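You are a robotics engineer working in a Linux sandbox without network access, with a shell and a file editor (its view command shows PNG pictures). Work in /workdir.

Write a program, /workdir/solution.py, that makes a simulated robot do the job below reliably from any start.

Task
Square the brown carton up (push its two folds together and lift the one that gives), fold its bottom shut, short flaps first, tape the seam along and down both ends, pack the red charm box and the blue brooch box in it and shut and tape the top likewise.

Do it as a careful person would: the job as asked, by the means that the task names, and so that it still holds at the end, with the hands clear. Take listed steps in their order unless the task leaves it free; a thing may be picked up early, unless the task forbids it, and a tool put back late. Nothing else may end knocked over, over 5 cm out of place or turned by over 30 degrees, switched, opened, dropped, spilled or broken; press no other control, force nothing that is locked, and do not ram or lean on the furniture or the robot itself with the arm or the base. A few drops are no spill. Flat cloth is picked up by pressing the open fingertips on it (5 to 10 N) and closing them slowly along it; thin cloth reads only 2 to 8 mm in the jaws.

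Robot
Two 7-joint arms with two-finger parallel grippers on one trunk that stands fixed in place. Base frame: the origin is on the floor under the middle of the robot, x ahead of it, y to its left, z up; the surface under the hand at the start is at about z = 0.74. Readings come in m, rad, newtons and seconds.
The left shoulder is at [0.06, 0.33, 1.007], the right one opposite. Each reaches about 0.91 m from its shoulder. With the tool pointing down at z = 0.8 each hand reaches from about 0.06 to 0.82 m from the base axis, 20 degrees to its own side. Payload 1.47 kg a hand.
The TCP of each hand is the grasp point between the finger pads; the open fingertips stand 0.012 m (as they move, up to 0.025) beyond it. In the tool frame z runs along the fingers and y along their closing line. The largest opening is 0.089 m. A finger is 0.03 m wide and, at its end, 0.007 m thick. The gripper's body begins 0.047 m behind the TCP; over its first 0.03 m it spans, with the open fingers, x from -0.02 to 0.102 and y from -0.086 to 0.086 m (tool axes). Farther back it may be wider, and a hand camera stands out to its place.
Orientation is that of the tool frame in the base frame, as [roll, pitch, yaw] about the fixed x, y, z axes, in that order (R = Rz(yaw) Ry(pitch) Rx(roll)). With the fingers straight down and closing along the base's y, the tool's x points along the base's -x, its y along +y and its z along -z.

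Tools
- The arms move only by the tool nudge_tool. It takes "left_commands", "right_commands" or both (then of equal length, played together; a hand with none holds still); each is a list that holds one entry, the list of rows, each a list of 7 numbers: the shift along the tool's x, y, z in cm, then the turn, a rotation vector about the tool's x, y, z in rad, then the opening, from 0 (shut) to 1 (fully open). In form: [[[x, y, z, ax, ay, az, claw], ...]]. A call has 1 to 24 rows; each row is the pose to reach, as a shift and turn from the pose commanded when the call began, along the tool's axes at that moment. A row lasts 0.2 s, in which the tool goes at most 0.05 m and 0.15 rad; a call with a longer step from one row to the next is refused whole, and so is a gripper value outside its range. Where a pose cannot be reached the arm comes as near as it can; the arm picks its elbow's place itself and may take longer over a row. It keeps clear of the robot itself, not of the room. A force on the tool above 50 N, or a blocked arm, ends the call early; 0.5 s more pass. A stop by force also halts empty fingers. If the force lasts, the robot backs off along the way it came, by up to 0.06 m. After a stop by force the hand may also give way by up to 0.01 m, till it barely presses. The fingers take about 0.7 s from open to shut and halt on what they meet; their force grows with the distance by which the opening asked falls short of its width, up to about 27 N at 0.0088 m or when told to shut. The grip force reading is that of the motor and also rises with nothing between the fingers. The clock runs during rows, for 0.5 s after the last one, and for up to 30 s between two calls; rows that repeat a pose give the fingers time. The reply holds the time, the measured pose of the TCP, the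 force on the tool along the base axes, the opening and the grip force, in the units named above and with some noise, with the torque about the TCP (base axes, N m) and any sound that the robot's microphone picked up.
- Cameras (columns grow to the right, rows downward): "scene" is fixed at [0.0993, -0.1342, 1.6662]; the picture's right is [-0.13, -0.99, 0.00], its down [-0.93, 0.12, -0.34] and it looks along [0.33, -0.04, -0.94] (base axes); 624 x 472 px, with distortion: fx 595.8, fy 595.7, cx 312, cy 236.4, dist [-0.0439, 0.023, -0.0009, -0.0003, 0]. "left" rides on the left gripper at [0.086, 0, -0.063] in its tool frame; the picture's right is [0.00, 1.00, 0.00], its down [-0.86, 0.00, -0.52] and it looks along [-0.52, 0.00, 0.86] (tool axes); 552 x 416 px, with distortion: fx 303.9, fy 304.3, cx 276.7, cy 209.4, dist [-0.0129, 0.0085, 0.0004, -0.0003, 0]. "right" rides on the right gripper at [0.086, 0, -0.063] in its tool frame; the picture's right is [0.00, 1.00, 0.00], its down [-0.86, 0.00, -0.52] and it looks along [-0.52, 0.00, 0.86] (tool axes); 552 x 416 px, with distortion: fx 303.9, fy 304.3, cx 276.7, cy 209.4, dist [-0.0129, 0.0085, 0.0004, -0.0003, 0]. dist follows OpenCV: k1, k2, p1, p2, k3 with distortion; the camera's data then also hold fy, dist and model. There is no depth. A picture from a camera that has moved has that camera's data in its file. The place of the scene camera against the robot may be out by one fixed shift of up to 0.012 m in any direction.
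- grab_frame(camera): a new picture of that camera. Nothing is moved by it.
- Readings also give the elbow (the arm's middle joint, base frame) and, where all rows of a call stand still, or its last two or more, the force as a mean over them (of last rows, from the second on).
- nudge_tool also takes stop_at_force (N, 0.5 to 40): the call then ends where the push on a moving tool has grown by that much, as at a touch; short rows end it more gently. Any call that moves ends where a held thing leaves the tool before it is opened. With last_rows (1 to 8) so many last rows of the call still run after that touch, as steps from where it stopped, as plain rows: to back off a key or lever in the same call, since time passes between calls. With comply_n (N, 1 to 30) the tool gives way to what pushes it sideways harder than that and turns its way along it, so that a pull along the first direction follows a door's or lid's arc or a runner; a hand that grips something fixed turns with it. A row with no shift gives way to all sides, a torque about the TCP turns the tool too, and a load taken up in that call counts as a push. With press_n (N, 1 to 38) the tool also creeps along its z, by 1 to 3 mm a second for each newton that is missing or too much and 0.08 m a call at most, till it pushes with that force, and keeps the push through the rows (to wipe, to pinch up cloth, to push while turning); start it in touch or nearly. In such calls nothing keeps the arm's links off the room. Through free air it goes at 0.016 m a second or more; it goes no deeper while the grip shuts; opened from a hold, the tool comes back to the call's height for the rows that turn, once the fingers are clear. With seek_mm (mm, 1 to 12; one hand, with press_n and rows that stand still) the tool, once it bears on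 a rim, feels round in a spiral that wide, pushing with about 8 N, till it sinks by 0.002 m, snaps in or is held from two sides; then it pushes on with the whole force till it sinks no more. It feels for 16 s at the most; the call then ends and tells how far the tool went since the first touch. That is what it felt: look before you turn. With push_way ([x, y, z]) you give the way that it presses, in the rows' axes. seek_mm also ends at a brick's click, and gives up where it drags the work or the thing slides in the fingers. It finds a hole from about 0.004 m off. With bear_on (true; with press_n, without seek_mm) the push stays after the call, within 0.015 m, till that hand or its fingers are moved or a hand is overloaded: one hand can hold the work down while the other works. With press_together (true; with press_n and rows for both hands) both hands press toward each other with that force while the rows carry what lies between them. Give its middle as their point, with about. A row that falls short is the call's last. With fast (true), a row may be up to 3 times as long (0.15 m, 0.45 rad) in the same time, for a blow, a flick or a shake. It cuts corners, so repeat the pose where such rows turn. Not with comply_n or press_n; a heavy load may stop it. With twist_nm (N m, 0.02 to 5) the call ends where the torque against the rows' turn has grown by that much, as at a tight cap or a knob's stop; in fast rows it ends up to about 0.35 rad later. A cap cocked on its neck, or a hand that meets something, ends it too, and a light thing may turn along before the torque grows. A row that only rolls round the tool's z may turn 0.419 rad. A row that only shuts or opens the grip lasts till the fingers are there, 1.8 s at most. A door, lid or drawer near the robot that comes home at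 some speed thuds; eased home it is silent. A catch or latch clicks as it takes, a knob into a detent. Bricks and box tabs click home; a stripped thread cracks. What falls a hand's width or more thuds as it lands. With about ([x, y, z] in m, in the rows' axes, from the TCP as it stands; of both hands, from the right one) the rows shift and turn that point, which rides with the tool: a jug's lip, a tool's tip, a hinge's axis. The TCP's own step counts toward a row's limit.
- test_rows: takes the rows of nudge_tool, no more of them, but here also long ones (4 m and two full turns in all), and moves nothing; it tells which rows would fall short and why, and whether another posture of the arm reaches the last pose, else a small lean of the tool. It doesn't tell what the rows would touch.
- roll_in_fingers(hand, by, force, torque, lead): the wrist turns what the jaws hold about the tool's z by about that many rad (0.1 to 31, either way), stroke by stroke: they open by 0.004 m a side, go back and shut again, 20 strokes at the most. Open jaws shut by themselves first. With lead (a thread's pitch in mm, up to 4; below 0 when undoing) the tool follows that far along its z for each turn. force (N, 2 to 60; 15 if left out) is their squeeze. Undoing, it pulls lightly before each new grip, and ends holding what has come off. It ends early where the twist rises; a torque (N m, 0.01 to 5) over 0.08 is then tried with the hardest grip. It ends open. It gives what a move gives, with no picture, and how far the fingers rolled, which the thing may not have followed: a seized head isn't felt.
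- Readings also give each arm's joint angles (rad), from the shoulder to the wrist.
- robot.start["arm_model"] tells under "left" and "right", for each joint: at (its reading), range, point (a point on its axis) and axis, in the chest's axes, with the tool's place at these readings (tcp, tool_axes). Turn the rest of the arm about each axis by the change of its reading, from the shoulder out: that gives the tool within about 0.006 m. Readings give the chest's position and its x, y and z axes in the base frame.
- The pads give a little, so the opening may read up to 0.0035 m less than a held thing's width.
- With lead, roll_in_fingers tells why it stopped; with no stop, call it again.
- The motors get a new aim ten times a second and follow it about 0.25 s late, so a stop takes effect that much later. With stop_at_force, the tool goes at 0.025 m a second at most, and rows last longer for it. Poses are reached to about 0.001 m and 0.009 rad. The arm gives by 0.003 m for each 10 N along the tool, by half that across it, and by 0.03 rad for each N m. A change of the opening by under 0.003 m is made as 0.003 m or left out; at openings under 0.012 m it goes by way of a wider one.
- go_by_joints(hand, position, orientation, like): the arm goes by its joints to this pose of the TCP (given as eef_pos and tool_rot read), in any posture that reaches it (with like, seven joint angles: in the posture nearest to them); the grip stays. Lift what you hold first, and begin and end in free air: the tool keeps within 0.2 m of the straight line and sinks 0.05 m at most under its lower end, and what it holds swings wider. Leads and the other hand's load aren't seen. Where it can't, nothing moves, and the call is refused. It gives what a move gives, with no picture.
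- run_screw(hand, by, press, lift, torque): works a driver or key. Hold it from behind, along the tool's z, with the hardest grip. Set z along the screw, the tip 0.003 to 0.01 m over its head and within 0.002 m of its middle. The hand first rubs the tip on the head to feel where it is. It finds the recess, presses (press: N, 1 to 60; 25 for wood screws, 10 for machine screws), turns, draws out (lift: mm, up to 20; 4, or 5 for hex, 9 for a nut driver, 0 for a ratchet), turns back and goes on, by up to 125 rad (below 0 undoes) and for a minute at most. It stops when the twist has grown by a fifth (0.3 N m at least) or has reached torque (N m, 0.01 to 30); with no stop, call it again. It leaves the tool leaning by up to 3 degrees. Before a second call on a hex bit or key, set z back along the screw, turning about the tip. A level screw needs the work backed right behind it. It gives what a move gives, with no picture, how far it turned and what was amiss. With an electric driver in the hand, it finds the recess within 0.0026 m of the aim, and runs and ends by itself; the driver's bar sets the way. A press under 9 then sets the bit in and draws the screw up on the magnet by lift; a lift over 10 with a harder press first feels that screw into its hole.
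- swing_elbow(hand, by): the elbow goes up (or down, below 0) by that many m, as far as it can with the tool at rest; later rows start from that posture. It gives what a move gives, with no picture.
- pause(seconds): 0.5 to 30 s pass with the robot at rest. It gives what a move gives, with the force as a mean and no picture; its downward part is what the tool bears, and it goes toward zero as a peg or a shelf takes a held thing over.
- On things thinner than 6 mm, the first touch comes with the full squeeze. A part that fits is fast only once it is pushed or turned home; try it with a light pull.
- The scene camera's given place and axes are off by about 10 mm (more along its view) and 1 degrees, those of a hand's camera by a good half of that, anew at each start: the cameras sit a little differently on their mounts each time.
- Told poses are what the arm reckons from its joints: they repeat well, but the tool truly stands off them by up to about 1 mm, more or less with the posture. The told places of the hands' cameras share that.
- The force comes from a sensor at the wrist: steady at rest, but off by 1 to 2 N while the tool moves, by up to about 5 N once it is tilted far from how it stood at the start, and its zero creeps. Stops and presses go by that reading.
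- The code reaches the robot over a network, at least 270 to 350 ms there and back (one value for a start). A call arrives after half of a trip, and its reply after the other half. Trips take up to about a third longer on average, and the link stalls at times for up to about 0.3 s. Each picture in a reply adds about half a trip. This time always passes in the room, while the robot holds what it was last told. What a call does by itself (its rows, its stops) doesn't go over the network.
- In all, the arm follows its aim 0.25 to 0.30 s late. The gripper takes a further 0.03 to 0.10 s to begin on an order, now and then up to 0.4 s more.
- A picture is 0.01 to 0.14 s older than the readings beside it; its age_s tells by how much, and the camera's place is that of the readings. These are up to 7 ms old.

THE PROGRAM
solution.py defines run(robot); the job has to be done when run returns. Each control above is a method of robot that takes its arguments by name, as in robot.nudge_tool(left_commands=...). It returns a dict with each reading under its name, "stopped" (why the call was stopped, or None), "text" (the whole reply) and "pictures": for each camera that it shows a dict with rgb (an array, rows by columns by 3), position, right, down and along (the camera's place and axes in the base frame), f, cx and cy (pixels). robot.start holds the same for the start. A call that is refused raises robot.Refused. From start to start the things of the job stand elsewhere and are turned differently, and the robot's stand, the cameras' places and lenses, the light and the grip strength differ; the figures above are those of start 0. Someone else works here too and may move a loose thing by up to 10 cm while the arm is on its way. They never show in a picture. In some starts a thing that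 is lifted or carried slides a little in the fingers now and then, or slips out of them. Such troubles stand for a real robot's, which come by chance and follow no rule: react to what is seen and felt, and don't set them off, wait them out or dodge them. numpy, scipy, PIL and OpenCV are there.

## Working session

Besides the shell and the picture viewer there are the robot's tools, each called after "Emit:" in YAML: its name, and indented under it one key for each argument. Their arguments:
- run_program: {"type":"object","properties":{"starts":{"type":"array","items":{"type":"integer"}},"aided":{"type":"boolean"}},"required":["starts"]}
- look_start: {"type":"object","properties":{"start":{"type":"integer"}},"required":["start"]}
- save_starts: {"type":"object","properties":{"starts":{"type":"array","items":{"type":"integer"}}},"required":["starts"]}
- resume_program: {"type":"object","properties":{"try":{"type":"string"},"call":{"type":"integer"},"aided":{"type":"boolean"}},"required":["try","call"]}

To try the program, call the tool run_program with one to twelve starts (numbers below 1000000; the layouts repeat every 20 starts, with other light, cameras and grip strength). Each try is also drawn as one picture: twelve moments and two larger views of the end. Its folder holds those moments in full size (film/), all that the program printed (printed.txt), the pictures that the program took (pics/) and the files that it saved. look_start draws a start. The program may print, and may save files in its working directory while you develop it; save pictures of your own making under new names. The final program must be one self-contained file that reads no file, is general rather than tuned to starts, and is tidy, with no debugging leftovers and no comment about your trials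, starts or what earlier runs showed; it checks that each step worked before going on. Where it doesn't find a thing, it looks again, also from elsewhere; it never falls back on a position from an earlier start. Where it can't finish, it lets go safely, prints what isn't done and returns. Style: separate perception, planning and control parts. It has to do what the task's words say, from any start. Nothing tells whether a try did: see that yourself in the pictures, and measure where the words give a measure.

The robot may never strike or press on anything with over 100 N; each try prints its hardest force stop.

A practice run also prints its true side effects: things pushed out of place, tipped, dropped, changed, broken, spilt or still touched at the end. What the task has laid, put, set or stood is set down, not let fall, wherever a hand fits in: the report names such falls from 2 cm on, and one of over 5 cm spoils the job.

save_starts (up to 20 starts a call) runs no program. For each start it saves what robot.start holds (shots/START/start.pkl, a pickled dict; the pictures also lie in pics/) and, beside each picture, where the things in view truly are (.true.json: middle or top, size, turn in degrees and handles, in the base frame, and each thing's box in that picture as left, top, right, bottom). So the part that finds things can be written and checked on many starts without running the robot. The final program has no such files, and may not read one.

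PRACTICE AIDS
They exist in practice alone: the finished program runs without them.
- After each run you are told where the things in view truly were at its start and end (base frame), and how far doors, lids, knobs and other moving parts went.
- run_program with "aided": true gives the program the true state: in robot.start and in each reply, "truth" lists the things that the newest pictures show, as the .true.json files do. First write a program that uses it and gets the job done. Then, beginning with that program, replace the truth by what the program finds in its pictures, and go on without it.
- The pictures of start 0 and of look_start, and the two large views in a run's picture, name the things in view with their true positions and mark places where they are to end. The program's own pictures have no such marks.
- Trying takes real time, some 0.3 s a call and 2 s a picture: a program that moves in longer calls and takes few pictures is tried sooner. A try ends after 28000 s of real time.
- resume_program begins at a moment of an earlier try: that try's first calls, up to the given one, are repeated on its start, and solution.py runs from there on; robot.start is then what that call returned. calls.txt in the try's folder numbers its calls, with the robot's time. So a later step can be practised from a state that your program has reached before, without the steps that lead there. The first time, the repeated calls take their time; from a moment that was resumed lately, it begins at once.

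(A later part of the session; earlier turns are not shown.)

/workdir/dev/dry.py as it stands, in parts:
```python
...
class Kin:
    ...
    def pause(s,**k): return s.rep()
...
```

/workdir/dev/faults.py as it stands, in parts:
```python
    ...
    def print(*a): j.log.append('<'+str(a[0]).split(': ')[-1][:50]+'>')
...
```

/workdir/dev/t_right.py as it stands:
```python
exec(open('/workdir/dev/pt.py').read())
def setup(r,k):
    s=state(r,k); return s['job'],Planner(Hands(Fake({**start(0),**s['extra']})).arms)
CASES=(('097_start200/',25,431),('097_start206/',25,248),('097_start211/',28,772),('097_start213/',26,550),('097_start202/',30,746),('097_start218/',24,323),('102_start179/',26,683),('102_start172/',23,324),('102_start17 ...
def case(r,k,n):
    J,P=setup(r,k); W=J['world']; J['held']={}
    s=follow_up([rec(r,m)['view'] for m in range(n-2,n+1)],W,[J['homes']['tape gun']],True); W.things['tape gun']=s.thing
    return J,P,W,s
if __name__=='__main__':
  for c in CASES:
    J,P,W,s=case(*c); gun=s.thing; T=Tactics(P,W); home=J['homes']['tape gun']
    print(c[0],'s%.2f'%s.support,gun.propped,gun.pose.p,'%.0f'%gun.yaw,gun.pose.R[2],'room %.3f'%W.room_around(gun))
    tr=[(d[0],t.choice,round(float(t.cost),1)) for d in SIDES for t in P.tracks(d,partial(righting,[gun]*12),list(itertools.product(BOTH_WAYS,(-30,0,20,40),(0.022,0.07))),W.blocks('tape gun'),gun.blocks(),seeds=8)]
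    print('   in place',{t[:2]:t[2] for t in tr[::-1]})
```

View /workdir/runs/110_start259/film.png

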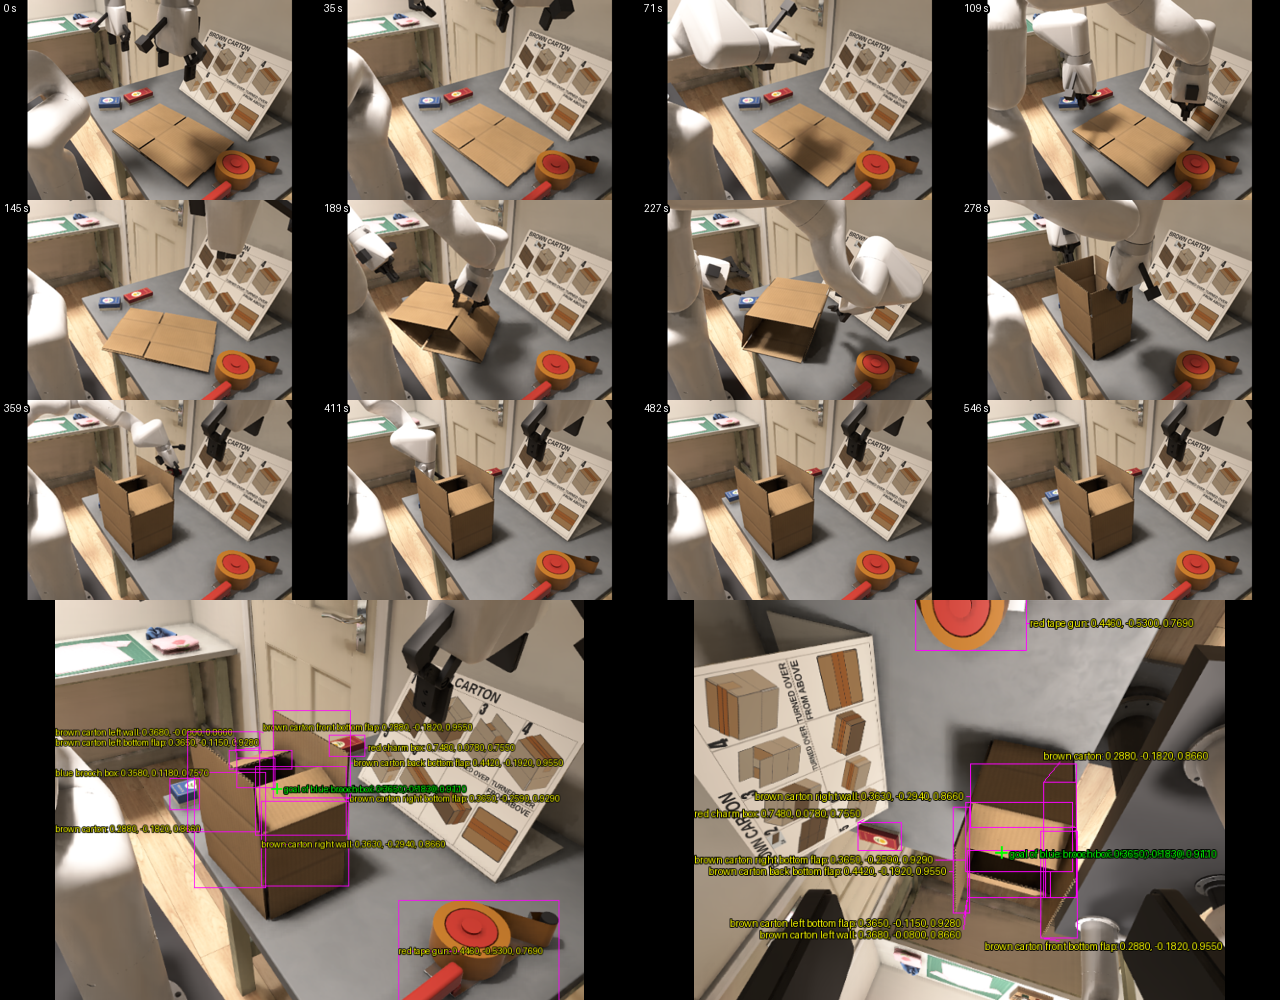

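```bash
cd /workdir && sed -n '1,150p;292,400p' src/60_tactics.py
```

```text
# ======================================================================================
# Planning: who does what, and where the carton is to stand for it
# ======================================================================================

SHORT_FOLD = 135
SHORT_REST, LONG_REST = 70, 48
SQUARE_ENOUGH, SHORT_FOLDED, LONG_FOLDED, SHUT = 70, 55, 27, 80
EASY, HARD = 0.9, 2.5
STATIONS = 600
BOTH_WAYS, EITHER = (1, -1), ((1,), (-1,))
BERTH_WAYS = tuple(itertools.product(BOTH_WAYS, BOTH_WAYS))
PINCHES = tuple(itertools.product((45, 55), (-20, 0, 20)))
SHUT_HOLDS = tuple((camera, *way) for camera in BOTH_WAYS for way in ((0, 0), (-15, 0), (15, 25), (-15, -25)))
STEADY_HOLDS = tuple(itertools.product(BOTH_WAYS, (20, 45), (0, 70, 135)))
ROLL_HOLD, HANDLE_HOLDS = 0.0, {0.022, 0.07}


class Plan(NamedTuple):
    """skill gives the skill for the thing as it is seen last; tracks tells each hand's part in it."""
    skill: Callable
    tracks: dict
    goal: Thing = None

    @property
    def cost(self):
        return max(track.cost for track in self.tracks.values())

    def paths(self, thing):
        skill = self.skill(thing)
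        return {side: skill(*track.choice) for side, track in self.tracks.items()}


def worst(plans):
    return max(plan.cost for plan in plans) if plans and None not in plans else np.inf


def cheapest(plans):
    return min(filter(None, plans), key=lambda plan: plan.cost, default=None)


def first_fair(plans):
    return next((plan for plan in plans if worst([plan]) < HARD), None)


def shifts_within(reach, count):
    """A square grid of level shifts, the shortest first."""
    return sorted(map(np.array, itertools.product(np.linspace(-reach, reach, count), repeat=2)), key=norm)


def places_around(home, turns):
    """The gun at its own place and ever further from it, mostly toward the middle of the table."""
    shifts = sorted(itertools.product(np.linspace(-0.2, 0.08, 8), np.linspace(-0.08, 0.28, 10)), key=norm)
    return [home.moved(*shift, by) for shift in shifts for by in turns]


def gun_load(grasp):
    return np.c_[grasp.inverse().points(Gun.SPHERES[:, :3]), Gun.SPHERES[:, 3]]


def box_load(box):
    centres = np.linspace(-1, 1, 4)[:, None] * X * (box.half[0] - box.half[1] / 2)
    return np.c_[box_grasp(box).inverse().points(centres), np.full(4, norm(box.half[1:]))]


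class Tactics:
    """Each method returns None where there is no way."""

    def __init__(self, planner, world):
        self.planner, self.world = planner, world

    def two_handed(self, carton, skill, variants, goal=None):
        work = carton.blocks() + (goal.blocks() if goal else [])
        tracks = self.planner.pair(skill(carton), list(variants), self.world.blocks("carton"), work)
        return tracks and Plan(skill, tracks, goal)

    def one_handed(self, thing, skill, choices, goal=None, sides=SIDES, **options):
        found = [Plan(skill, {side: track}, goal) for side in sides for track in self.planner.tracks(
            side, skill(thing), list(choices), self.world.blocks(thing.name), thing.blocks(), **options)[:1]]
        return cheapest(found)

    def passes(self, course, margin=0.008):
        """Whether a thing keeps clear of everything on a course, or at least comes no nearer."""
        room = [self.world.room_around(thing) for thing in course]
        return min(room) > min(margin, room[0] - margin / 3)

    def slides(self, start, goal):
        level = glide(start, goal, 0).inverse()
        return [replace(start, pose=glide(start, goal, t).carry(level.carry(start.pose))) for t in np.linspace(0, 1, 7)]

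    def drag(self, carton, goal):
        if not self.passes(self.slides(carton, goal)):
            return None
        spots = ((0.15, 0.0), (0.14, 0.095), (0.14, -0.095))
        plans = [self.two_handed(carton, lambda seen: partial(dragging, seen, goal),
                                 itertools.product([spot], (0, 20), (0, 90, -90)), goal) for spot in spots]
        return cheapest(plans)

    def square(self, carton):
        if self.world.room(carton.opened(OVERFOLD).skin(), "carton") < 0.008:
            return None
        return self.two_handed(carton, lambda seen: partial(squaring, seen), EITHER)

    def tip(self, carton, axis, sense, goal):
        swing = wrap(bearing(goal.pose.R[:, axis]) - bearing(carton.pose.R[:, axis]))
        course = partial(quarter_turn, axis=axis, sense=sense, spot=goal.pose.p, swing=swing)
        if abs(swing) > 80 or not self.passes(course(carton)):
            return None
        return self.two_handed(carton, lambda seen: partial(tipping, course(seen), axis, sense), PINCHES, goal)

    def carry(self, carton, goal, lift):
        """By a long flap while they stand, else between both hands."""
        if carton.long_flaps.max() > LONG_FOLDED:
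            return cheapest(self.tip(carton, axis, 0, goal) for axis in (0, 1))
        if not self.passes(self.slides(carton, goal)):
            return None
        return self.one_handed(carton, lambda seen: partial(carrying, seen, goal, lift),
                               list(itertools.product(BOTH_WAYS, BOTH_WAYS)), goal)

    def fold_short(self, carton, deepest=SHORT_FOLD):
        return self.two_handed(carton, lambda seen: partial(short_folding, seen, deepest), [()])

    def fold_long(self, carton):
        lead = np.diff(carton.long_flaps)[0] * carton.upper_end
        return cheapest(self.two_handed(carton, lambda seen, first=first: partial(long_folding, seen, first), [()])
                        for first in BOTH_WAYS if first * lead > -20)

    def tape(self, carton, grasp=GUN_GRASP):
        """The gun's plan, and those of the hand that holds the carton ahead of the gun and behind it."""
        blocks, work = self.world.blocks("carton", Gun.name), carton.blocks()
        helps = ((shutting, ("hover", "near", "climb", "onto", "start"), SHUT_HOLDS),
                 (steadying, ("corner", "down", "cut", "leave"), STEADY_HOLDS))

        @cache
        def holds(skill, variants, direction):
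            choices = [(direction, *variant) for variant in variants]
            return self.planner.tracks("left", partial(skill, carton), choices, blocks, work)[:40]

        best = None
        for gun in self.planner.tracks("right", partial(taping, carton, grasp), EITHER, blocks, work,
                                       gun_load(grasp), seeds=24)[:14]:
            if best and gun.cost > worst(best) - 0.15:
                break
            plans = [Plan(lambda seen: partial(taping, seen, grasp), {"right": gun})]
            for skill, stages, variants in helps:
                hold = next((t for t in holds(skill, variants, *gun.choice) if gun.gap_during(stages, t) > 0.006), None)
                if hold is None:
                    break
                plans.append(Plan(partial(partial, skill), {"left": hold}))
            if len(plans) == 3 and worst(plans) < worst(best):
                best = plans
        spots = level_grid(np.arange(0.08, 0.3, 0.015), np.arange(0.2, table.width - 0.2, 0.015), 0.0)
        spots, found = table.pose.points(spots).reshape(-1, 1, 3), []
        for yaw in yaws:
            points, around = spots + skin @ turn(UP, yaw).T, level.points((corners - spots) @ turn(UP, yaw))
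            room = np.minimum(self.world.room(points, "carton"), body.distance(around).min(1))
            footing = table.inset(points[:, skin[:, 2] < TABLE + 0.012]).min(1)
            found += [(spot[0], yaw) for spot in spots[(room > margin) & (footing > -overhang)]]
        return [carton.placed(*found[index]) for index in self.planner.random.permutation(len(found))[:STATIONS]]

    def best_move(self, carton, stations, need, move, enough=8):
        """The plan that brings the carton to a station where what it needs next is easiest done.

        need gives the plans for that at a station. Stations are tried in turn, then round the best one.
        """
        rated = {}

        def rate(index):
            cost = worst(need(stations[index]))
            plan = cost < np.inf and move(stations[index])
            effort = max(plan.cost, 0.6) + carton.distance(stations[index]) if plan else np.inf
            rated[index] = cost + 0.5 * effort, plan

        def ranked():
            return sorted((index for index in rated if rated[index][1]), key=lambda index: rated[index][0])

        def with_errors(index):
            errors = ((0.006, 0.005, 2.5), (-0.006, 0.005, -2.5), (0.0, -0.007, 0.0))
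            return rated[index][0] + np.mean([min(3.0, worst(need(stations[index].moved(*e)))) for e in errors])

        for index in range(len(stations)):
            rate(index)
            if len(ranked()) >= enough:
                break
        if not ranked():
            return None
        best, untried = stations[ranked()[0]], set(range(len(stations))) - set(rated)
        for index in sorted(untried, key=lambda i: best.distance(stations[i]))[:2 * enough]:
            rate(index)
        return rated[min(ranked()[:4], key=with_errors)][1]

    def drag_to_square(self, carton):
        """A slide to where the flat carton can be squared up, or else to where such a slide can begin."""
        def onward(there):
            drags = (self.drag(there, goal) for goal in sorted(goals, key=there.distance)[:8])
            return [next(filter(None, drags), None)]

        yaws = [yaw for yaw in np.r_[-130:-49:5, 50:131:5] if abs(wrap(yaw - carton.yaw)) < 125]
        goals, slide = self.stations(carton, yaws, 0.06, 0.012), partial(self.drag, carton)
        plan = self.best_move(carton, goals, lambda there: [self.square(there)], slide, 16)
        goals = [] if plan else list(filter(self.square, goals))
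        if goals:
            halts = self.stations(carton, carton.yaw + np.arange(-60, 61, 10), 0.13)
            return self.best_move(carton, halts, onward, slide)
        return plan

    def carry_for(self, carton, need, lift):
        stations = self.stations(carton, carton.yaw + np.arange(-120, 121, 8))
        return self.best_move(carton, stations, need, lambda there: self.carry(carton, there, lift))

    def carry_aside(self, carton, home, lift):
        """Carry the carton well away from a fallen gun, and leave the gun's own place free."""
        def gap(there):
            return there.blocks()[0].distance(skin).min()

        def suits(there):
            then = self.given(there)
            return gap(there) > gap(carton) + 0.04 and then.world.room_around(home) > 0.025 and then.take_gun(home)

        skin = self.world.things[Gun.name].skin()
        stations = sorted(self.stations(carton, carton.yaw + np.arange(-60, 61, 10)), key=gap, reverse=True)
        return first_fair(self.carry(carton, there, lift) for there in filter(suits, stations))

    def tips(self, carton, end):
        """The quarter turns that bring an end nearer to being up: axis, sense and the carton after it."""
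        turns = [(axis, sense, carton.tipped(carton.pose.R[:, axis], 90 * sense).settled())
                 for axis in (0, 1) for sense in BOTH_WAYS if abs(carton.pose.R[2, axis]) < 0.5]
        return [turned for turned in turns if turned[2].upper_end * end > carton.upper_end * end]

    def tip_toward(self, carton, end, need):
        """A quarter turn toward having an end up, or else a swing on the table that makes one possible."""
        def onward(there):
            if there.upper_end == end:
                return need(there)
            return [cheapest(self.tip(there, *turned) for turned in self.tips(there, end))]

        def swings(axis):
            return np.arange(-30, 31, 10) - wrap(bearing(carton.pose.R[:, axis]) + 90, 180)

        def search(axis, sense, tipped):
            if abs(swings(axis).mean()) > 62 or not self.planner.pair(
                    partial(tipping, [carton] * 2, axis, sense), list(PINCHES), self.world.blocks("carton")):
                return None
            return self.best_move(carton, self.stations(tipped, tipped.yaw + swings(axis)), onward,
                                  partial(self.tip, carton, axis, sense), 5)

        return (cheapest(search(*turned) for turned in self.tips(carton, end))
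                or cheapest(search(axis, 0, carton) for axis in {turned[0] for turned in self.tips(carton, end)}))
```

```bash
cd /workdir && grep -n "def view" -A14 src/70_hands.py; grep -n "^class View" -A22 src/30_views.py; ls runs/110_start259/pics | grep png | head -16 | tr '\n' ' '; cat runs/110_start259/pics/$(ls runs/110_start259/pics | grep json | sed -n 5p) | tr -d ' \n' | cut -c1-600; echo; grep -n "^def find_table" -B48 -A62 src/35_finding.py | cut -d- -f2- | cut -c1-125
```

```text
54:    def view(self, camera, picture):
55-        hulls = [self.arms[side].hull(self.joints(side), hand_spheres(self.pose(side).grip)) for side in SIDES]
56-        return View(camera, picture, np.concatenate([np.c_[centres, radii] for centres, radii in hulls]))
57-
58-    def hop(self, side, goal, stride, retry=True):
59-        """Go straight by the joints to a posture; where that is refused, in shorter strides or by the tool."""
60-        start = self.joints(side)
61-        count = int(np.ceil(np.abs(goal - start).max() / stride + 1e-9))
62-        for t in np.arange(1, count + 1) / count:
63-            q = start + (goal - start) * t
64-            pose = self.arms[side].pose(q, self.aim[side].grip)
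65-            try:
66-                stop = self.note(self.robot.go_by_joints(
67-                    hand=side, position=pose.p.tolist(), like=q.tolist(),
68-                    orientation=Rotation.from_matrix(pose.R).as_euler("xyz").tolist()))
12:class View:
13-    """A picture with the camera that took it and the robot's hull at that moment."""
14-
15-    def __init__(self, camera, picture, spheres):
16-        self.camera = camera
17-        self.rgb = np.asarray(picture["rgb"], np.uint8)
18-        self.focal = vec(picture["f"], picture.get("fy", picture["f"]))
19-        self.middle = vec(picture["cx"], picture["cy"])
20-        self.dist = np.array(picture.get("dist", np.zeros(5)), float)
21-        axes = np.column_stack([picture["right"], picture["down"], picture["along"]])
22-        self.told = Pose(vec(*picture["position"]), Rotation.from_matrix(axes).as_matrix())
23-        self.pose = self.told
24-        self.clear = self.clear_of(spheres)
25-        self.soft = cv2.GaussianBlur(self.rgb.astype(np.float32), (0, 0), 0.7) + 6
26-        self.shade = np.log(self.soft)
27-        self.tint = -np.diff(self.shade, axis=2)
28-        self.grey = np.zeros(2, np.float32)
29-        self.maps = {}
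30-
31-    def correct(self, mount, grey):
32-        """Apply what is known of the camera: its true place on its mount and its tint of the table."""
33-        self.pose, self.grey, self.maps = self.told.carry(mount), np.float32(grey), {}
34-        return self
000_left.png 000_right.png 000_scene.png 019_left.png 024_left.png 031_left.png 036_left.png 042_right.png 050_right.png 055_right.png 060_right.png 063_scene.png 064_left.png 065_right.png 078_scene.png 079_left.png {"position":[0.3796,-0.0694,1.2196],"right":[-0.893,0.0062,-0.4501],"down":[-0.053,0.9915,0.1189],"along":[0.4469,0.13,-0.8851],"f":303.9,"cx":276.7,"cy":209.4,"fy":304.3,"dist":[-0.0129,0.0085,0.0004,-0.0003,0],"model":"radial","age_s":0.072}

# ======================================================================================
# Perception: finding things
# ======================================================================================

CELL = 0.004
HIDDEN = 0.2


class Sighting(NamedTuple):
    """support is the share of the thing's outline that the pictures bear out, or HIDDEN if too little is in view."""
    thing: Thing
    support: float


15:def find_table(views):
    """The grey top, from its near edge and its sides."""
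    xs, ys = np.arange(0.0, 1.3, 0.005), np.arange(-1.0, 0.8, 0.005)
    grid = level_grid(xs, ys, TABLE)
    bright = [view.sample(view.shade[..., 1], view.project(grid)) for view in views]
    greys = [colour_at([view], "grey", grid) for view in views]
    total = 0
    for shade, (grey, seen) in zip(bright, greys):
        usual = shade[(grey > 0.5) & (grid[..., 0] > 0.25) & (grid[..., 0] < 0.7)]
        if len(usual):
            total = total + grey * (shade > np.median(usual) - 0.55)
    top = np.float32(total / np.maximum(sum(seen for _, seen in greys), 1))

    def step(profile):
        return np.convolve(profile, np.r_[np.ones(4), 0, -np.ones(4)] / 4, "same")

    best = None
    for yaw in np.arange(-20, 20.1, 0.5):
        turned = grid @ turn(UP, yaw).T
        image = View.sample(top, (turned[..., 1::-1] - (ys[0], xs[0])) / 0.005)
        across, along = step(image[(xs > 0.3) & (xs < 0.7)].mean(0)), step(image[:, (ys > -0.45) & (ys < 0.15)].mean(1))
        near = np.argmax(along * (xs > 0.16) * (xs < 0.55))
        right, left = np.argmax(across * (ys < -0.25)), np.argmin(across * (ys > 0))
        sharpness = along[near] + across[right] - across[left]
        if best is None or sharpness > best[0]:
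            pose = Pose(turn(UP, yaw) @ vec(xs[near], ys[right], 0), turn(UP, yaw))
            best = sharpness, Table(pose, ys[left] - ys[right])
    return best[1] if best[0] > 0.9 else None


def find_leaflet(views, table):
    """Blocks round the leaflet that stands at the back, from the features on its face."""
    i, j, a, b = matched_rays(views)
    p, R = np.array([view.pose.p for view in views]), np.array([view.pose.R for view in views])
    a, b, base = np.einsum("nij,nj->ni", R[i], a), np.einsum("nij,nj->ni", R[j], b), p[j] - p[i]
    normal = np.cross(a, b)
    points = p[i] + a * ((np.cross(base, b) * normal).sum(1) / (normal ** 2).sum(1))[:, None]
    sure = (norm(normal) > 0.2) & (np.abs((base * unit(normal)).sum(1)) < 0.002)
    points = points[sure & (points[:, 2] > TABLE + 0.02) & (points[:, 2] < TABLE + 0.3) & (table.inset(points) > 0)]
    if len(points) < 30:
        return None
    terms = np.c_[np.ones(len(points)), points[:, 1], points[:, 2] - TABLE]
    picks = np.random.default_rng(0).integers(len(points), size=(200, 3))
    planes = (np.linalg.pinv(terms[picks]) @ points[picks, :1])[..., 0]
    face = np.abs(planes @ terms.T - points[:, 0]) < 0.005
    face = face[face.sum(1).argmax()]
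    foot, drift, slant = np.linalg.lstsq(terms[face], points[face, 0], rcond=None)[0]
    axes = frame(UP, vec(1, -drift, 0))
    sideways = np.percentile((points[face] - vec(foot, 0, 0)) @ axes[:, 1], (0.5, 99.5))
    half = max(LEAFLET_SIZE[1] / 2, LEAFLET_SIZE[1] - 0.02 - np.ptp(sideways) / 2)
    stand = Pose(vec(foot, 0, TABLE) + axes[:, 1] * sideways.mean(), axes)
    lean = np.degrees(np.arctan(slant * axes[0, 0]))
    front = Pose(stand.p, axes @ turn(vec(0, 1, 0), lean))
    return [Block.between((0, -half, 0), (0.06, half, LEAFLET_SIZE[2] / cos(lean)), front),
            Block.between((0.1, -half, 0), (LEAFLET_SIZE[0], half, LEAFLET_SIZE[2] * 0.75), stand)]


def likely_places(views, thing, centre, reach, yaws, table, count):
    """The thing at the few places and turns where its colours fit best."""
    marks = thing.marks()
    pad = int(max(norm(mark.points).max() for mark in marks) / CELL) + 2
    cells = 2 * int(reach / CELL / 2)
    xs, ys = (c + CELL * np.arange(-cells - pad, cells + pad + 1) for c in centre[:2])
```

```bash
cd /workdir && grep -l "saved" exp/*.py; grep -h -B6 -A4 "saved" $(grep -l "saved" exp/*.py | tail -1) | cut -c1-220; cat dev/t_cases.py | cut -c1-200 | head -30
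```

```text
exp/drops.py
                rep=dict(R.nudge_tool(**{side+'_commands':[[[0,0,0,0,0,0,g]]]})); rep['stopped']='TESTDROP held thing left'
                print('   #%d DROP %s leg %d hop %d/%d at %s'%(R.n,th.name,st['want'],st['k'],st['of'],th.blocks()[0].centre))
        return rep
    R.go_by_joints=go
    rc0=job.recover; cnt=[20]
    def recover():
        cnt[0]+=1; save_(job,cnt[0]); print('   #%d saved %d'%(R.n,cnt[0])); return rc0()
    type(job).recover=lambda s:recover()
    p0=G_['print']
    G_['print']=lambda *a:p0('   '+a[0],*a[1:]) if 'TESTDROP' in str(a[0]) else p0(*a)
import os,sys; os.environ['F']=''
exec(open('/workdir/dev/pt.py').read()); __name__='x'
exec(open('/workdir/dev/t_right.py').read().split('\n',1)[1].split("if __name__")[0])
C=[(c[0],case(*c)) for c in CASES if c[0][9:12] in sys.argv[1:]]
exec(open('/workdir/dev/dry.py').read().split("if __name__")[0].replace("exec(open('/workdir/dev/wl.py').read())",""))
pr=print
for r,(J,P,W,s) in C:
    j=Dry(Kin(int(r[9:12]))); j.log=[]; j.done=set(); vars(j).update({a:b for a,b in J.items() if a in vars(j)}); j.lost={}; j.adopt(W); j.mover.blocks=lambda:ROBOT_STAND; j.mover.stand_by(); j.adopt(
    def print(*a): j.log.append('<'+str(a[0]).split(': ')[-1][:50]+'>')
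    ok=j.attempt('x',j.put_gun_back); print=pr; print(r,ok,'%.0fs'%(time.time()-t0),*j.log,flush=True)
```

View /workdir/runs/110_start245/film.png

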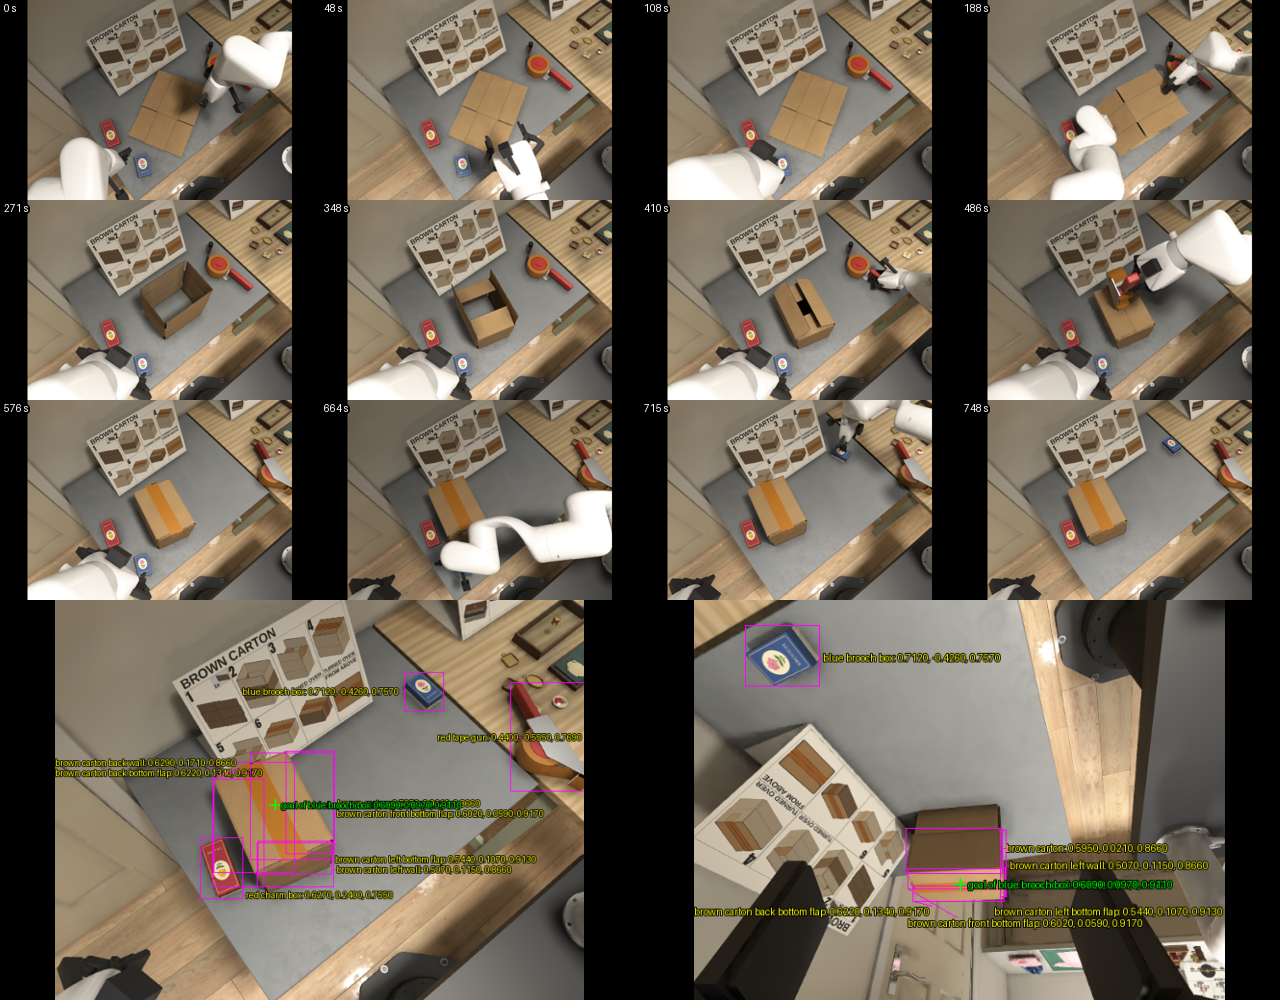

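```bash
cd /workdir && sed -n '272,312p' runs/110_start245/calls.txt | awk '{printf "%s:%s:%s ",$1,$2,substr($4,1,2)}'; echo; ls runs/110_start245/pics | grep png | awk -F_ '$1>225 && $1<345' | tr '\n' ' '; grep -n "^def putting_back" -A14 src/55_skills.py | cut -d- -f2-; grep -n "def put_back" -A10 src/60_tactics.py | cut -d- -f2-; sed -n 125,145p src/78_worker.py; grep -n "^def refine_held" -A22 src/*.py | cut -d- -f3-
```

```text
272:500.0:go 273:502.1:go 274:504.2:go 275:505.2:nu 276:506.6:pa 277:509.4:nu 278:510.6:nu 279:511.7:nu 280:515.6:nu 281:516.9:pa 282:518.4:nu 283:519.5:nu 284:521.0:nu 285:522.7:nu 286:525.6:nu 287:529.2:nu 288:530.9:nu 289:533.0:go 290:535.1:go 291:537.1:go 292:538.9:nu 293:540.4:go 294:542.8:go 295:544.3:go 296:545.8:go 297:547.5:go 298:547.9:gr 299:549.4:nu 300:552.5:nu 301:553.6:nu 302:561.3:nu 303:563.7:go 304:566.1:go 305:567.6:go 306:570.0:go 307:571.9:go 308:573.0:go 309:575.5:nu 310:575.8:gr 311:576.4:gr 312:576.9:gr 
226_right.png 229_scene.png 230_left.png 231_right.png 242_scene.png 243_left.png 244_right.png 249_scene.png 250_right.png 253_scene.png 254_right.png 269_scene.png 270_left.png 271_right.png 332_right.png 243:def putting_back(thing, grasp, open_grip):
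    """Set a thing down where it is to lie, and let go of it."""
    free = grasp.gripping(open_grip)
    return located(thing.pose, hover=[grasp.shifted(vec(0.02, 0, 0.09))], near=[grasp.shifted(UP * 0.02)], down=[grasp],
                   release=[free], leave=[free.shifted(vec(0.01, 0, 0.085))])


class Berth(NamedTuple):
    """A box's place in the carton, and how the hand holds it so as to fit in there too."""
    along: float
    across: float
    yaw: float
    roll: float
    pitch: float
    offset: float
207:    def put_back(self, thing, side, grasp, open_grip, near=None):
        return self.one_handed(thing, lambda seen: partial(putting_back, seen), [(grasp, open_grip)],
                               sides=[side], near=near, seeds=60)

    def take_box(self, box):
        if box.on_end:
            return None
        return self.one_handed(box, lambda seen: partial(box_taking, seen), EITHER, seeds=8)

    def lies_open(self, box):
        """Whether a box is well on the table, clear of everything, and can be taken."""
    def withdraw(self, carton):
        """Let go of the carton, and raise the hands from wherever they are till they are clear of it."""
        block, = carton.blocks()
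        height, paths = block.corners()[:, 2].max() + 0.06, {}
        for side in SIDES:
            loaded = len(self.hands.load[side])
            if self.hands.holds(side) and not loaded:
                self.hands.shift(side, -UP * 0.025, step=0.002, stop_at_force=3.0)
                self.hands.grip(side, 0.5)
            aim = self.hands.aim[side]
            lowest = aim.points(self.hands.spheres(side)[:, :3])[:, 2].min()
            if lowest < height:
                outside = block.distance(aim.p) > -0.005 and not loaded
                back = aim.shifted(UP * 0.005 + unit(at_height(aim.p - block.centre, 0)) * 0.02 * outside)
                paths[side] = [back, back.shifted(UP * (height - lowest))]
        for side in [*paths] * 2:
            self.hands.move(side, paths[side].pop(0), step=0.01, stop_at_force=15.0)


src/35_finding.py:186:def refine_held(views, thing, pinch):
    """A thing in the jaws may have slid along the pads, which lie across its y, and turned about the pinch.

    The fit's other changes only take up the camera's errors.
    """
    def slid(x):
        R = from_rotvec(x[3:])
        return replace(thing, pose=thing.pose.carry(Pose(pinch - R @ pinch + x[:3], R)))

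    doubts, windows = vec(0.01, 0.0007, 0.004, 0.008, 0.1, 0.008), (40, 24, 12, 8, 5, 5)
    fits = [fit_outline(views, lambda x: slid(x).solids(), doubts, windows[first:]) for first in (3, 1, 0)]
    change, support = next(fit for fit in fits if fit[1] > max(support for _, support in fits) - 0.05)
    return Sighting(slid(change * (1, 0, 1, 0, 1, 0)), support)


def find(views, thing, table, reach=None, turns=180):
    """The best sighting of a thing within reach of where it is thought to be, or else on the whole table."""
    centre = thing.pose.p if reach else table.pose.points(vec(TABLE_DEPTH / 2, table.width / 2, 0))
    yaws = thing.yaw + np.arange(-turns, turns + 1, 5.0)
    guesses = likely_places(views, thing, centre, reach or table.width / 2 + 0.05, yaws, table, 3 if reach else 6)
    return max((refine(views, guess) for guess in guesses + [thing] * bool(reach)),
               key=lambda sighting: sighting.support, default=Sighting(thing, 0.0))
```

```bash
cd /workdir && python3 - <<'E'
import cv2,numpy as np,glob
def L(r,n):
    im=cv2.imread('runs/%s/pics/%s.png'%(r,n)); im=cv2.resize(im,(400,300)); im=(255*(im/255.)**0.8).astype(np.uint8); cv2.putText(im,'%s %s'%(r,n),(2,16),0,.6,(255,255,0),2); return im
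n=[f.split('/')[-1][:-4] for f in sorted(glob.glob('runs/110_start245/pics/3[4-5]*.png'))]; print(n)
cv2.imwrite('view/g245.png',np.hstack([L('110_start245',x) for x in ('271_right','332_right',n[0],n[2])]))
E
sed -n '572,600p' runs/108_start240/calls.txt | awk '{printf "%s:%s:%s ",$1,$2,substr($4,1,2)}'; sed -n 1,52p src/70_hands.py | tail -42; sed -n 76,126p src/70_hands.py; grep -n "^def carrying_cares" -A22 src/*.py | cut -d- -f3-
```

```text
['345_scene', '346_left', '347_right', '351_left', '355_left']
572:1040.1:go 573:1041.6:go 574:1043.1:go 575:1044.6:go 576:1046.0:go 577:1047.6:go 578:1049.0:go 579:1050.6:go 580:1051.0:gr 581:1052.8:nu 582:1056.6:nu 583:1060.0:nu 584:1061.4:nu 585:1064.2:nu 586:1066.1:go 587:1068.0:go 588:1069.8:go 589:1071.8:go 590:1073.3:nu 591:1073.7:gr 592:1074.2:gr 593:1074.6:gr 594:1075.3:gr 595:1075.9:gr 596:1076.3:gr 597:1078.2:nu 598:1080.4:go 599:1082.5:go 600:1084.5:go 
    def __init__(self, robot):
        self.robot = robot
        self.reading = dict(robot.start)
        chest = Pose(vec(*self.reading["chest position"]),
                     Rotation.from_matrix(np.array(self.reading["chest axes"]).T).as_matrix())
        self.arms = {side: Arm(self.reading["arm_model"][side], chest) for side in SIDES}
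        self.aim = {side: self.pose(side) for side in SIDES}
        self.load = {side: NO_LOAD for side in SIDES}
        self.heard = ""

    def pose(self, side):
        R = Rotation.from_euler("xyz", self.reading[side + "_tool_rot"]).as_matrix()
        return Pose(vec(*self.reading[side + "_eef_pos"]), R, float(np.clip(self.opening(side) / JAW_SPAN, 0, 1)))

    def joints(self, side):
        return vec(*self.reading[side + "_joint angles"])

    def force(self, side):
        return vec(*self.reading[side + "_wrist_force"])

    def opening(self, side):
        return self.reading[side + "_opening"]

    def spheres(self, side):
        return np.r_[hand_spheres(self.pose(side).grip), self.load[side]]

    def hull(self, side):
        return self.arms[side].hull(self.joints(side), self.spheres(side))

    def note(self, reply):
        self.reading.update(reply)
        self.heard += " ".join(line for line in reply["text"].split("\n") if line.startswith("heard"))
        return reply["stopped"]

    def rest(self, seconds=0.5):
        self.note(self.robot.pause(seconds=seconds))

    def picture(self, camera):
        reply = self.robot.grab_frame(camera=camera)
        self.note(reply)
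        return self.view(camera, reply["pictures"][camera])
    def follow(self, paths, step=ROW_SHIFT, patience=3, **options):
        """Lead the hands together through their lists of poses; returns why they stopped, if they did.

        Card that springs off a pad is reported as a held thing lost; hands with no load go on after that.
        """
        rows, last = {side: [] for side in paths}, dict(self.aim)
        for goals in zip(*paths.values()):
            goals = dict(zip(paths, goals))
            count = max(max(norm(goal.p - last[side].p) / step,
                            norm(to_rotvec(last[side].R.T @ goal.R)) / ROW_TURN) for side, goal in goals.items())
            count = int(np.ceil(count + 1e-9))
            for side, goal in goals.items():
                rows[side] += [last[side].toward(goal, (k + 1) / count) for k in range(count)]
            last.update(goals)
        while rows[side]:
            part = {side: poses[:CALL_ROWS] for side, poses in rows.items()}
            commands = {side + "_commands": [[self.row(side, pose) for pose in poses]] for side, poses in part.items()}
            stop = self.note(self.robot.nudge_tool(**commands, **options))
            for side, poses in part.items():
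                self.aim[side] = self.pose(side).gripping(poses[-1].grip) if stop else poses[-1]
            if stop and "held thing" in stop and not any(len(self.load[side]) for side in paths) and patience:
                done = int(re.search(r"row (\d+)|$", stop)[1] or 1) - 1
                return self.follow({side: poses[done:] for side, poses in rows.items()}, step, patience - 1, **options)
            if stop or any(map(self.fell_short, paths)):
                return stop or "an arm fell short of its aim"
            rows = {side: poses[CALL_ROWS:] for side, poses in rows.items()}
        return None

    def fell_short(self, side):
        return norm(self.pose(side).p - self.aim[side].p) > 0.01 + 0.0012 * norm(self.force(side))

    def holds(self, side):
        """Whether something keeps the jaws from shutting as far as they were told to."""
        return self.opening(side) > self.aim[side].grip * JAW_SPAN + 0.0018

    def row(self, side, pose):
        local = self.aim[side].inverse().carry(pose)
        shift, twist = local.p * 100, Rotation.from_matrix(local.R).as_rotvec()
        return [*shift.tolist(), *twist.tolist(), float(np.clip(pose.grip, 0, 1))]

    def move(self, side, *poses, **options):
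        return self.follow({side: poses}, **options)

    def shift(self, side, by, **options):
        return self.move(side, self.aim[side].shifted(by), **options)

    def grip(self, side, grip):
        if abs(grip - self.aim[side].grip) > 0.01:
            self.aim[side] = self.aim[side].gripping(grip)
            self.move(side, self.aim[side])

src/50_motion_planning.py:171:def carrying_cares(grasp, table):
    """A load is never turned over, and is best carried level and low over the table, in case it slips."""
    def upright(R):
        return (R @ grasp.R[2])[..., 2]

    return (lambda p, R: upright(R) + 0.3, lambda p, R: table.inset(p) - 0.04,
            lambda p, R: TABLE + 0.33 - p[..., 2], lambda p, R: upright(R) - cos(25))


def camera_pose(eye, target, roll, grip=1.0):
    """The tool pose for a picture from eye toward target; with no roll the picture's top is ahead."""
    axes = frame(target - eye, vec(0.0, -1.0, 0.0)) @ turn(UP, roll)
    return Pose(eye, axes).carry(CAMERA_MOUNT.inverse()).gripping(grip)
```

View /workdir/view/g245.png

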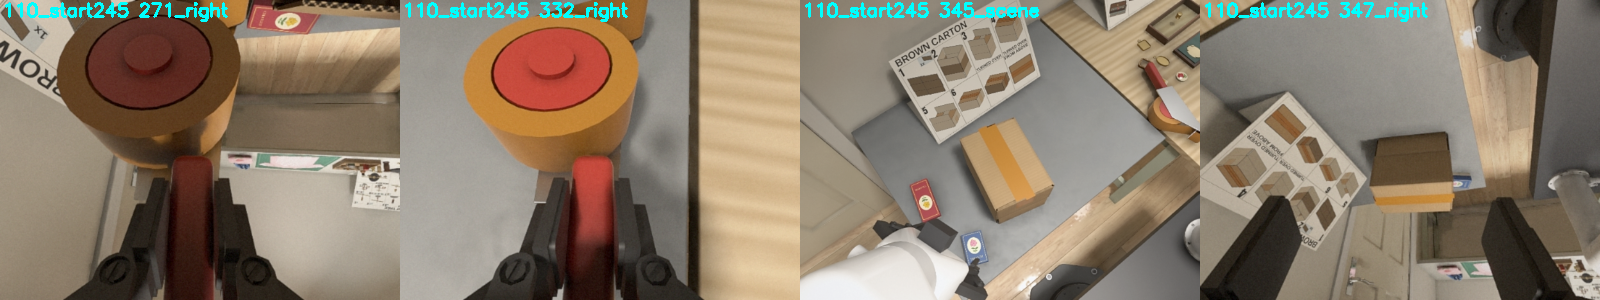

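```bash
cd /workdir; cat > solution.py <<'E'
def run(robot):
    def tell(r):
        print(r.get("stopped"), *[l for l in r.get("text", "").split("\n") if l.startswith(("right_", "heard")) and "joint" not in l and "elbow" not in l], sep=" | ")
    tell(robot.start)
    tell(robot.pause(seconds=0.6))
    for camera in ("right", "scene", "left"):
        r = robot.grab_frame(camera=camera)
        t = r["truth"]
        print([x for x in (t["things"] if isinstance(t, dict) else t) if "gun" in x["name"]][:camera == "scene"])
E
```

```text
(no output)
```

Emit:
resume_program:
  try: "110_start245"
  call: 300
  aided: true

```text
start 245: the program ran to its end; ended at 556 s after 4 calls; force stops 0; side effects: tape gun is still touched; picture: runs/111_start245/film.png
truly, at the start (base frame, m): brown carton middle [0.524, 0.029, 0.742], turned -59.0 degrees; red charm box middle [0.627, 0.24, 0.755], turned 77.0 degrees; brown carton inside top [0.486, 0.006, 0.818], turned -59.0 degrees; blue brooch box middle [0.431, 0.202, 0.757], turned -111.0 degrees; brown carton back bottom flap middle [0.524, -0.145, 0.751], turned to 0.0 degrees (shut 90.0, open 0.0); brown carton front bottom flap middle [0.448, -0.016, 0.742], turned to 0.0 degrees (shut 90.0, open 0.0); brown carton left bottom flap middle [0.436, 0.012, 0.748], turned to 0.0 degrees (shut 90.0, open 0.0); brown carton back wall middle [0.601, -0.1, 0.751], turned to 178.0 degrees (shut 90.0, open 0.0); brown carton left wall middle [0.509, 0.055, 0.748], turned to 2.0 degrees (shut 90.0, open 0.0); brown carton left top flap middle [0.582, 0.098, 0.748], turned to 0.0 degrees (shut 90.0, open 0.0); brown carton back top flap middle [0.677, -0.055, 0.751], turned to 0.0 degrees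 (shut 90.0, open 0.0); brown carton front top flap middle [0.601, 0.074, 0.742], turned to 0.0 degrees (shut 90.0, open 0.0); red tape gun middle [0.563, -0.372, 0.769], turned 6.0 degrees; carton leaflet middle [0.864, -0.096, 0.873], turned -89.0 degrees
truly, at the end (base frame, m): brown carton middle [0.523, -0.056, 0.866], turned -10.0 degrees; red charm box middle [0.627, 0.24, 0.755], turned 77.0 degrees; brown carton inside top [0.536, 0.02, 0.911], turned -10.0 degrees; blue brooch box middle [0.431, 0.202, 0.757], turned -111.0 degrees; red tape gun middle [0.567, -0.37, 0.801], turned 7.0 degrees; square picture glass middle [0.504, -0.625, 0.746], turned -159.0 degrees; square bronze rim middle [0.589, -0.622, 0.745], turned -69.0 degrees; round picture glass middle [0.48, -0.701, 0.746], turned -49.0 degrees; oval brass setting middle [0.571, -0.698, 0.744], turned -77.0 degrees; square brass setting middle [0.661, -0.698, 0.744], turned -97.0 degrees; brown carton left bottom flap middle [0.471, 0.03, 0.913], turned to 90.0 degrees (shut 90.0, open 0.0); brown carton back bottom flap middle [0.549, 0.057, 0.917], turned to 90.3 degrees (shut 90.0, open 0.0); brown carton left wall middle [0.434, 0.038, 0.866], turned to 87.4 degrees (shut 90.0, open 0.0); brown carton back wall middle [0.556, 0.094, 0.866], turned to 92.6 degrees (shut 90.0, open 0.0); brown carton front bottom flap middle [0.53, -0.018, 0.917], turned to 90.3 degrees (shut 90.0, open 0.0); brown carton right bottom flap middle [0.607, 0.009, 0.913], turned to 90.0 degrees (shut 90.0, open 0.0)
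truly, parts that move: brown carton back bottom flap turns from 90 (shut) to 0 (open) degrees: 0 at the start, -0.2 to 90.3 on the way, 90.3 at the end; brown carton front bottom flap turns from 90 (shut) to 0 (open) degrees: 0 at the start, -2.3 to 90.7 on the way, 90.3 at the end; brown carton left bottom flap turns from 90 (shut) to 0 (open) degrees: 0 at the start, 0 to 130.9 on the way, 90 at the end; brown carton back wall turns from 90 (shut) to 0 (open) degrees: 178 at the start, 45 to 178 on the way, 92.6 at the end; brown carton left wall turns from 90 (shut) to 0 (open) degrees: 2 at the start, 2 to 135 on the way, 87.4 at the end; brown carton left top flap turns from 90 (shut) to 0 (open) degrees: 0 at the start, 0 to 0 on the way, -0 at the end; brown carton back top flap turns from 90 (shut) to 0 (open) degrees: 0 at the start, 0 to 2.5 on the way, 0.9 at the end; brown carton front top flap turns from 90 (shut) to 0 (open) degrees: 0 at the start, -1 to 1.1 on the way, 0.3 at the end
stopped in row 6 (right hand): the force on the tool changed by as much as was asked; the commanded pose now lies on the row's line, as far along as the tool got | right_eef_pos: [0.5053, -0.3954, 0.8363] | right_tool_rot: [3.141, -1.031, 0.124] | right_wrist_force: [-0.3, 0.4, -3.7] | right_moment: [-0.17, 0.19, -0.05] | right_opening: 0.022 | right_gripper_force: 25.7
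None | right_eef_pos: [0.5062, -0.3943, 0.8371] | right_tool_rot: [3.133, -1.028, 0.129] | right_wrist_force: [-0.1, 0.1, -2.7] | right_mean force: [-0.12, 0.27, -2.81] | right_moment: [-0.19, 0.03, -0.07] | right_opening: 0.022 | right_gripper_force: 25.7
[]
[{'name': 'red tape gun', 'centre': [0.567, -0.37, 0.801], 'size': [0.307, 0.125, 0.058], 'yaw': 7.0, 'tilt': 13, 'foot_top_z': [0.737, 0.865], 'handles': [[0.478, -0.397, 0.822]]}]
[]
```

```bash
cd /workdir; cp bak/solution_108.py solution.py; grep -l refine_held dev/*.py; cat dev/t_held.py 2>/dev/null | cut -c1-220; cat dev/pt.py | cut -c1-200; grep -n "^def fit_outline" -B46 -A42 src/30_views.py | cut -d- -f2-; grep -n "^class Gun" -A75 src/25_things.py | grep -A16 "def solids" | cut -d- -f2-
```

```text
dev/harness.py
exec(open('/workdir/dev/ld.py').read()); exec(open('/workdir/dev/harness.py').read().split('def run(robot)')[0])
def state(r,k): return loads_(open(glob.glob('/workdir/runs/%s/state_%02d.pkl'%(r if r[-1]=='/' else r+'*',k),recursive=True)[0],'rb').read())
def rec(r,n):
    d=loads_(open(glob.glob('/workdir/runs/%s/v%04d.pkl'%(r if r[-1]=='/' else r+'*',n),recursive=True)[0],'rb').read())
    v=View(d['camera'],{**d['pic'],'rgb':cv2.imdecode(d['pic']['rgb'],1)},d['spheres'])
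    if d['mounts']: v.correct(d['mounts'][v.camera],d['greys'][v.camera])
    d['view']=v; return d
def draw(v,*things,col=(0,255,0)):
    im=v.rgb.copy()
    for th in things:
        S=th.solids(); V=np.concatenate([s.vertices for s in S]); a,b,sh,n,c=outline(v,S)
        for p in v.project(V[a]*(1-sh)+V[b]*sh): cv2.circle(im,(int(p[0]+.5),int(p[1]+.5)),1,col,-1)
    return im
def ns(r): return [int(x[-8:-4]) for x in sorted(glob.glob('/workdir/runs/%s/v[0-9]*.pkl'%r))]
def lines(r,*keys): return [(int(l.split('#')[1].split()[0]),l.strip()) for l in open('/workdir/runs/'+r+'/log.txt') if '#' in l and all(k in l for k in keys)]
def runs(p): return [x.split('/')[-1]+'/' for x in sorted(glob.glob('/workdir/runs/%s*'%p))]
    def solids(self):
        """Either its hub or its plate is in view; both have as many vertices, so a fit can go from one to the other."""
        def disc(radius, low, high):
            return self.pose.points(np.concatenate([circle(ROLL_CENTRE + UP * z, radius) for z in (low, high)]))
```

```bash
cd /workdir; cmp solution.py bak/solution_108.py && echo plain; grep -n "def fit_outline" src/*.py; f=$(grep -l "^def fit_outline" src/*.py); grep -n "^def fit_outline" -A40 $f | cut -d- -f2-; grep -n "def solids" -A16 src/25_things.py | sed -n '/Either its hub/,/return \[/p' | cut -d- -f2-
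```

```text
plain
src/35_finding.py:144:def fit_outline(views, solids_for, doubts, windows=(12, 8, 5, 3, 3)):
144:def fit_outline(views, solids_for, doubts, windows=(12, 8, 5, 3, 3)):
    """The changes, of about the size of doubts, with which a model's outline lies on the pictures' edges."""
    x, support = np.zeros(len(doubts)), 0.0
    for window in windows:
        solids = solids_for(x * doubts)
        shapes = np.array([np.concatenate([solid.vertices for solid in solids_for((x + nudge) * doubts)])
                           for nudge in np.r_[np.zeros((1, len(x))), 0.01 * np.eye(len(x))]])
        found = []
        for view in views:
            a, b, share, normals, colours = outline(view, solids)
            if len(a) > 3:
                at = view.project(shapes[:, a] * (1 - share) + shapes[:, b] * share)
                slopes = ((at[1:] - at[0]) * normals).sum(-1).T / 0.01
                found.append((slopes, *nearest_edges(view, at[0], normals, colours, window)))
        if sum(len(f[0]) for f in found) < 20:
            return x * doubts, HIDDEN
        slopes, gaps, clarity = map(np.concatenate, zip(*found))
        step = np.zeros(len(x))
        for scale in (window, window / 2, window / 3, window / 3):
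            weight = 0.2 * clarity / (1 + ((gaps - slopes @ step) / scale) ** 2) ** 2
            step = np.linalg.solve(slopes.T * weight @ slopes + np.eye(len(x)), slopes.T @ (weight * gaps) - x)
        x = x + step
        support = float(np.mean((clarity > 0.4) & (np.abs(gaps - slopes @ step) < 2)))
    return x * doubts, support


def refine(views, thing):
    change, support = fit_outline(views, lambda x: thing.varied(x).solids(), thing.doubts())
    return Sighting(thing.varied(change), support)


def bare_share(views, thing):
    """The share of a thing's silhouette in which the pictures show the bare table."""
    bare = []
    for view in views:
        covered = np.zeros(view.clear.shape, np.uint8)
        for solid in sorted(thing.solids(), key=lambda solid: not solid.colour):
            cv2.fillConvexPoly(covered, cv2.convexHull(np.int32(view.project(solid.vertices))), int(bool(solid.colour)))
        bare.append(view.likeness("grey")[cv2.erode(covered, np.ones((5, 5))) * view.clear > 0])
    return np.concatenate(bare).sum() / (1 + sum(map(len, bare)))

        """Either its hub or its plate is in view; both have as many vertices, so a fit can go from one to the other."""
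        def disc(radius, low, high):
            return self.pose.points(np.concatenate([circle(ROLL_CENTRE + UP * z, radius) for z in (low, high)]))

        hub = disc(0.037, 0.024, 0.025)
        plate = self.pose.points(np.resize([(*corner, -GUN_HALF_WIDTH) for corner in self.PLATE], hub.shape))
        side = Solid(plate) if self.pose.R[2, 2] < -0.7 else Solid(hub, "red")
        return [Solid(disc(ROLL_RADIUS, -0.024, 0.024), "orange"), side,
```

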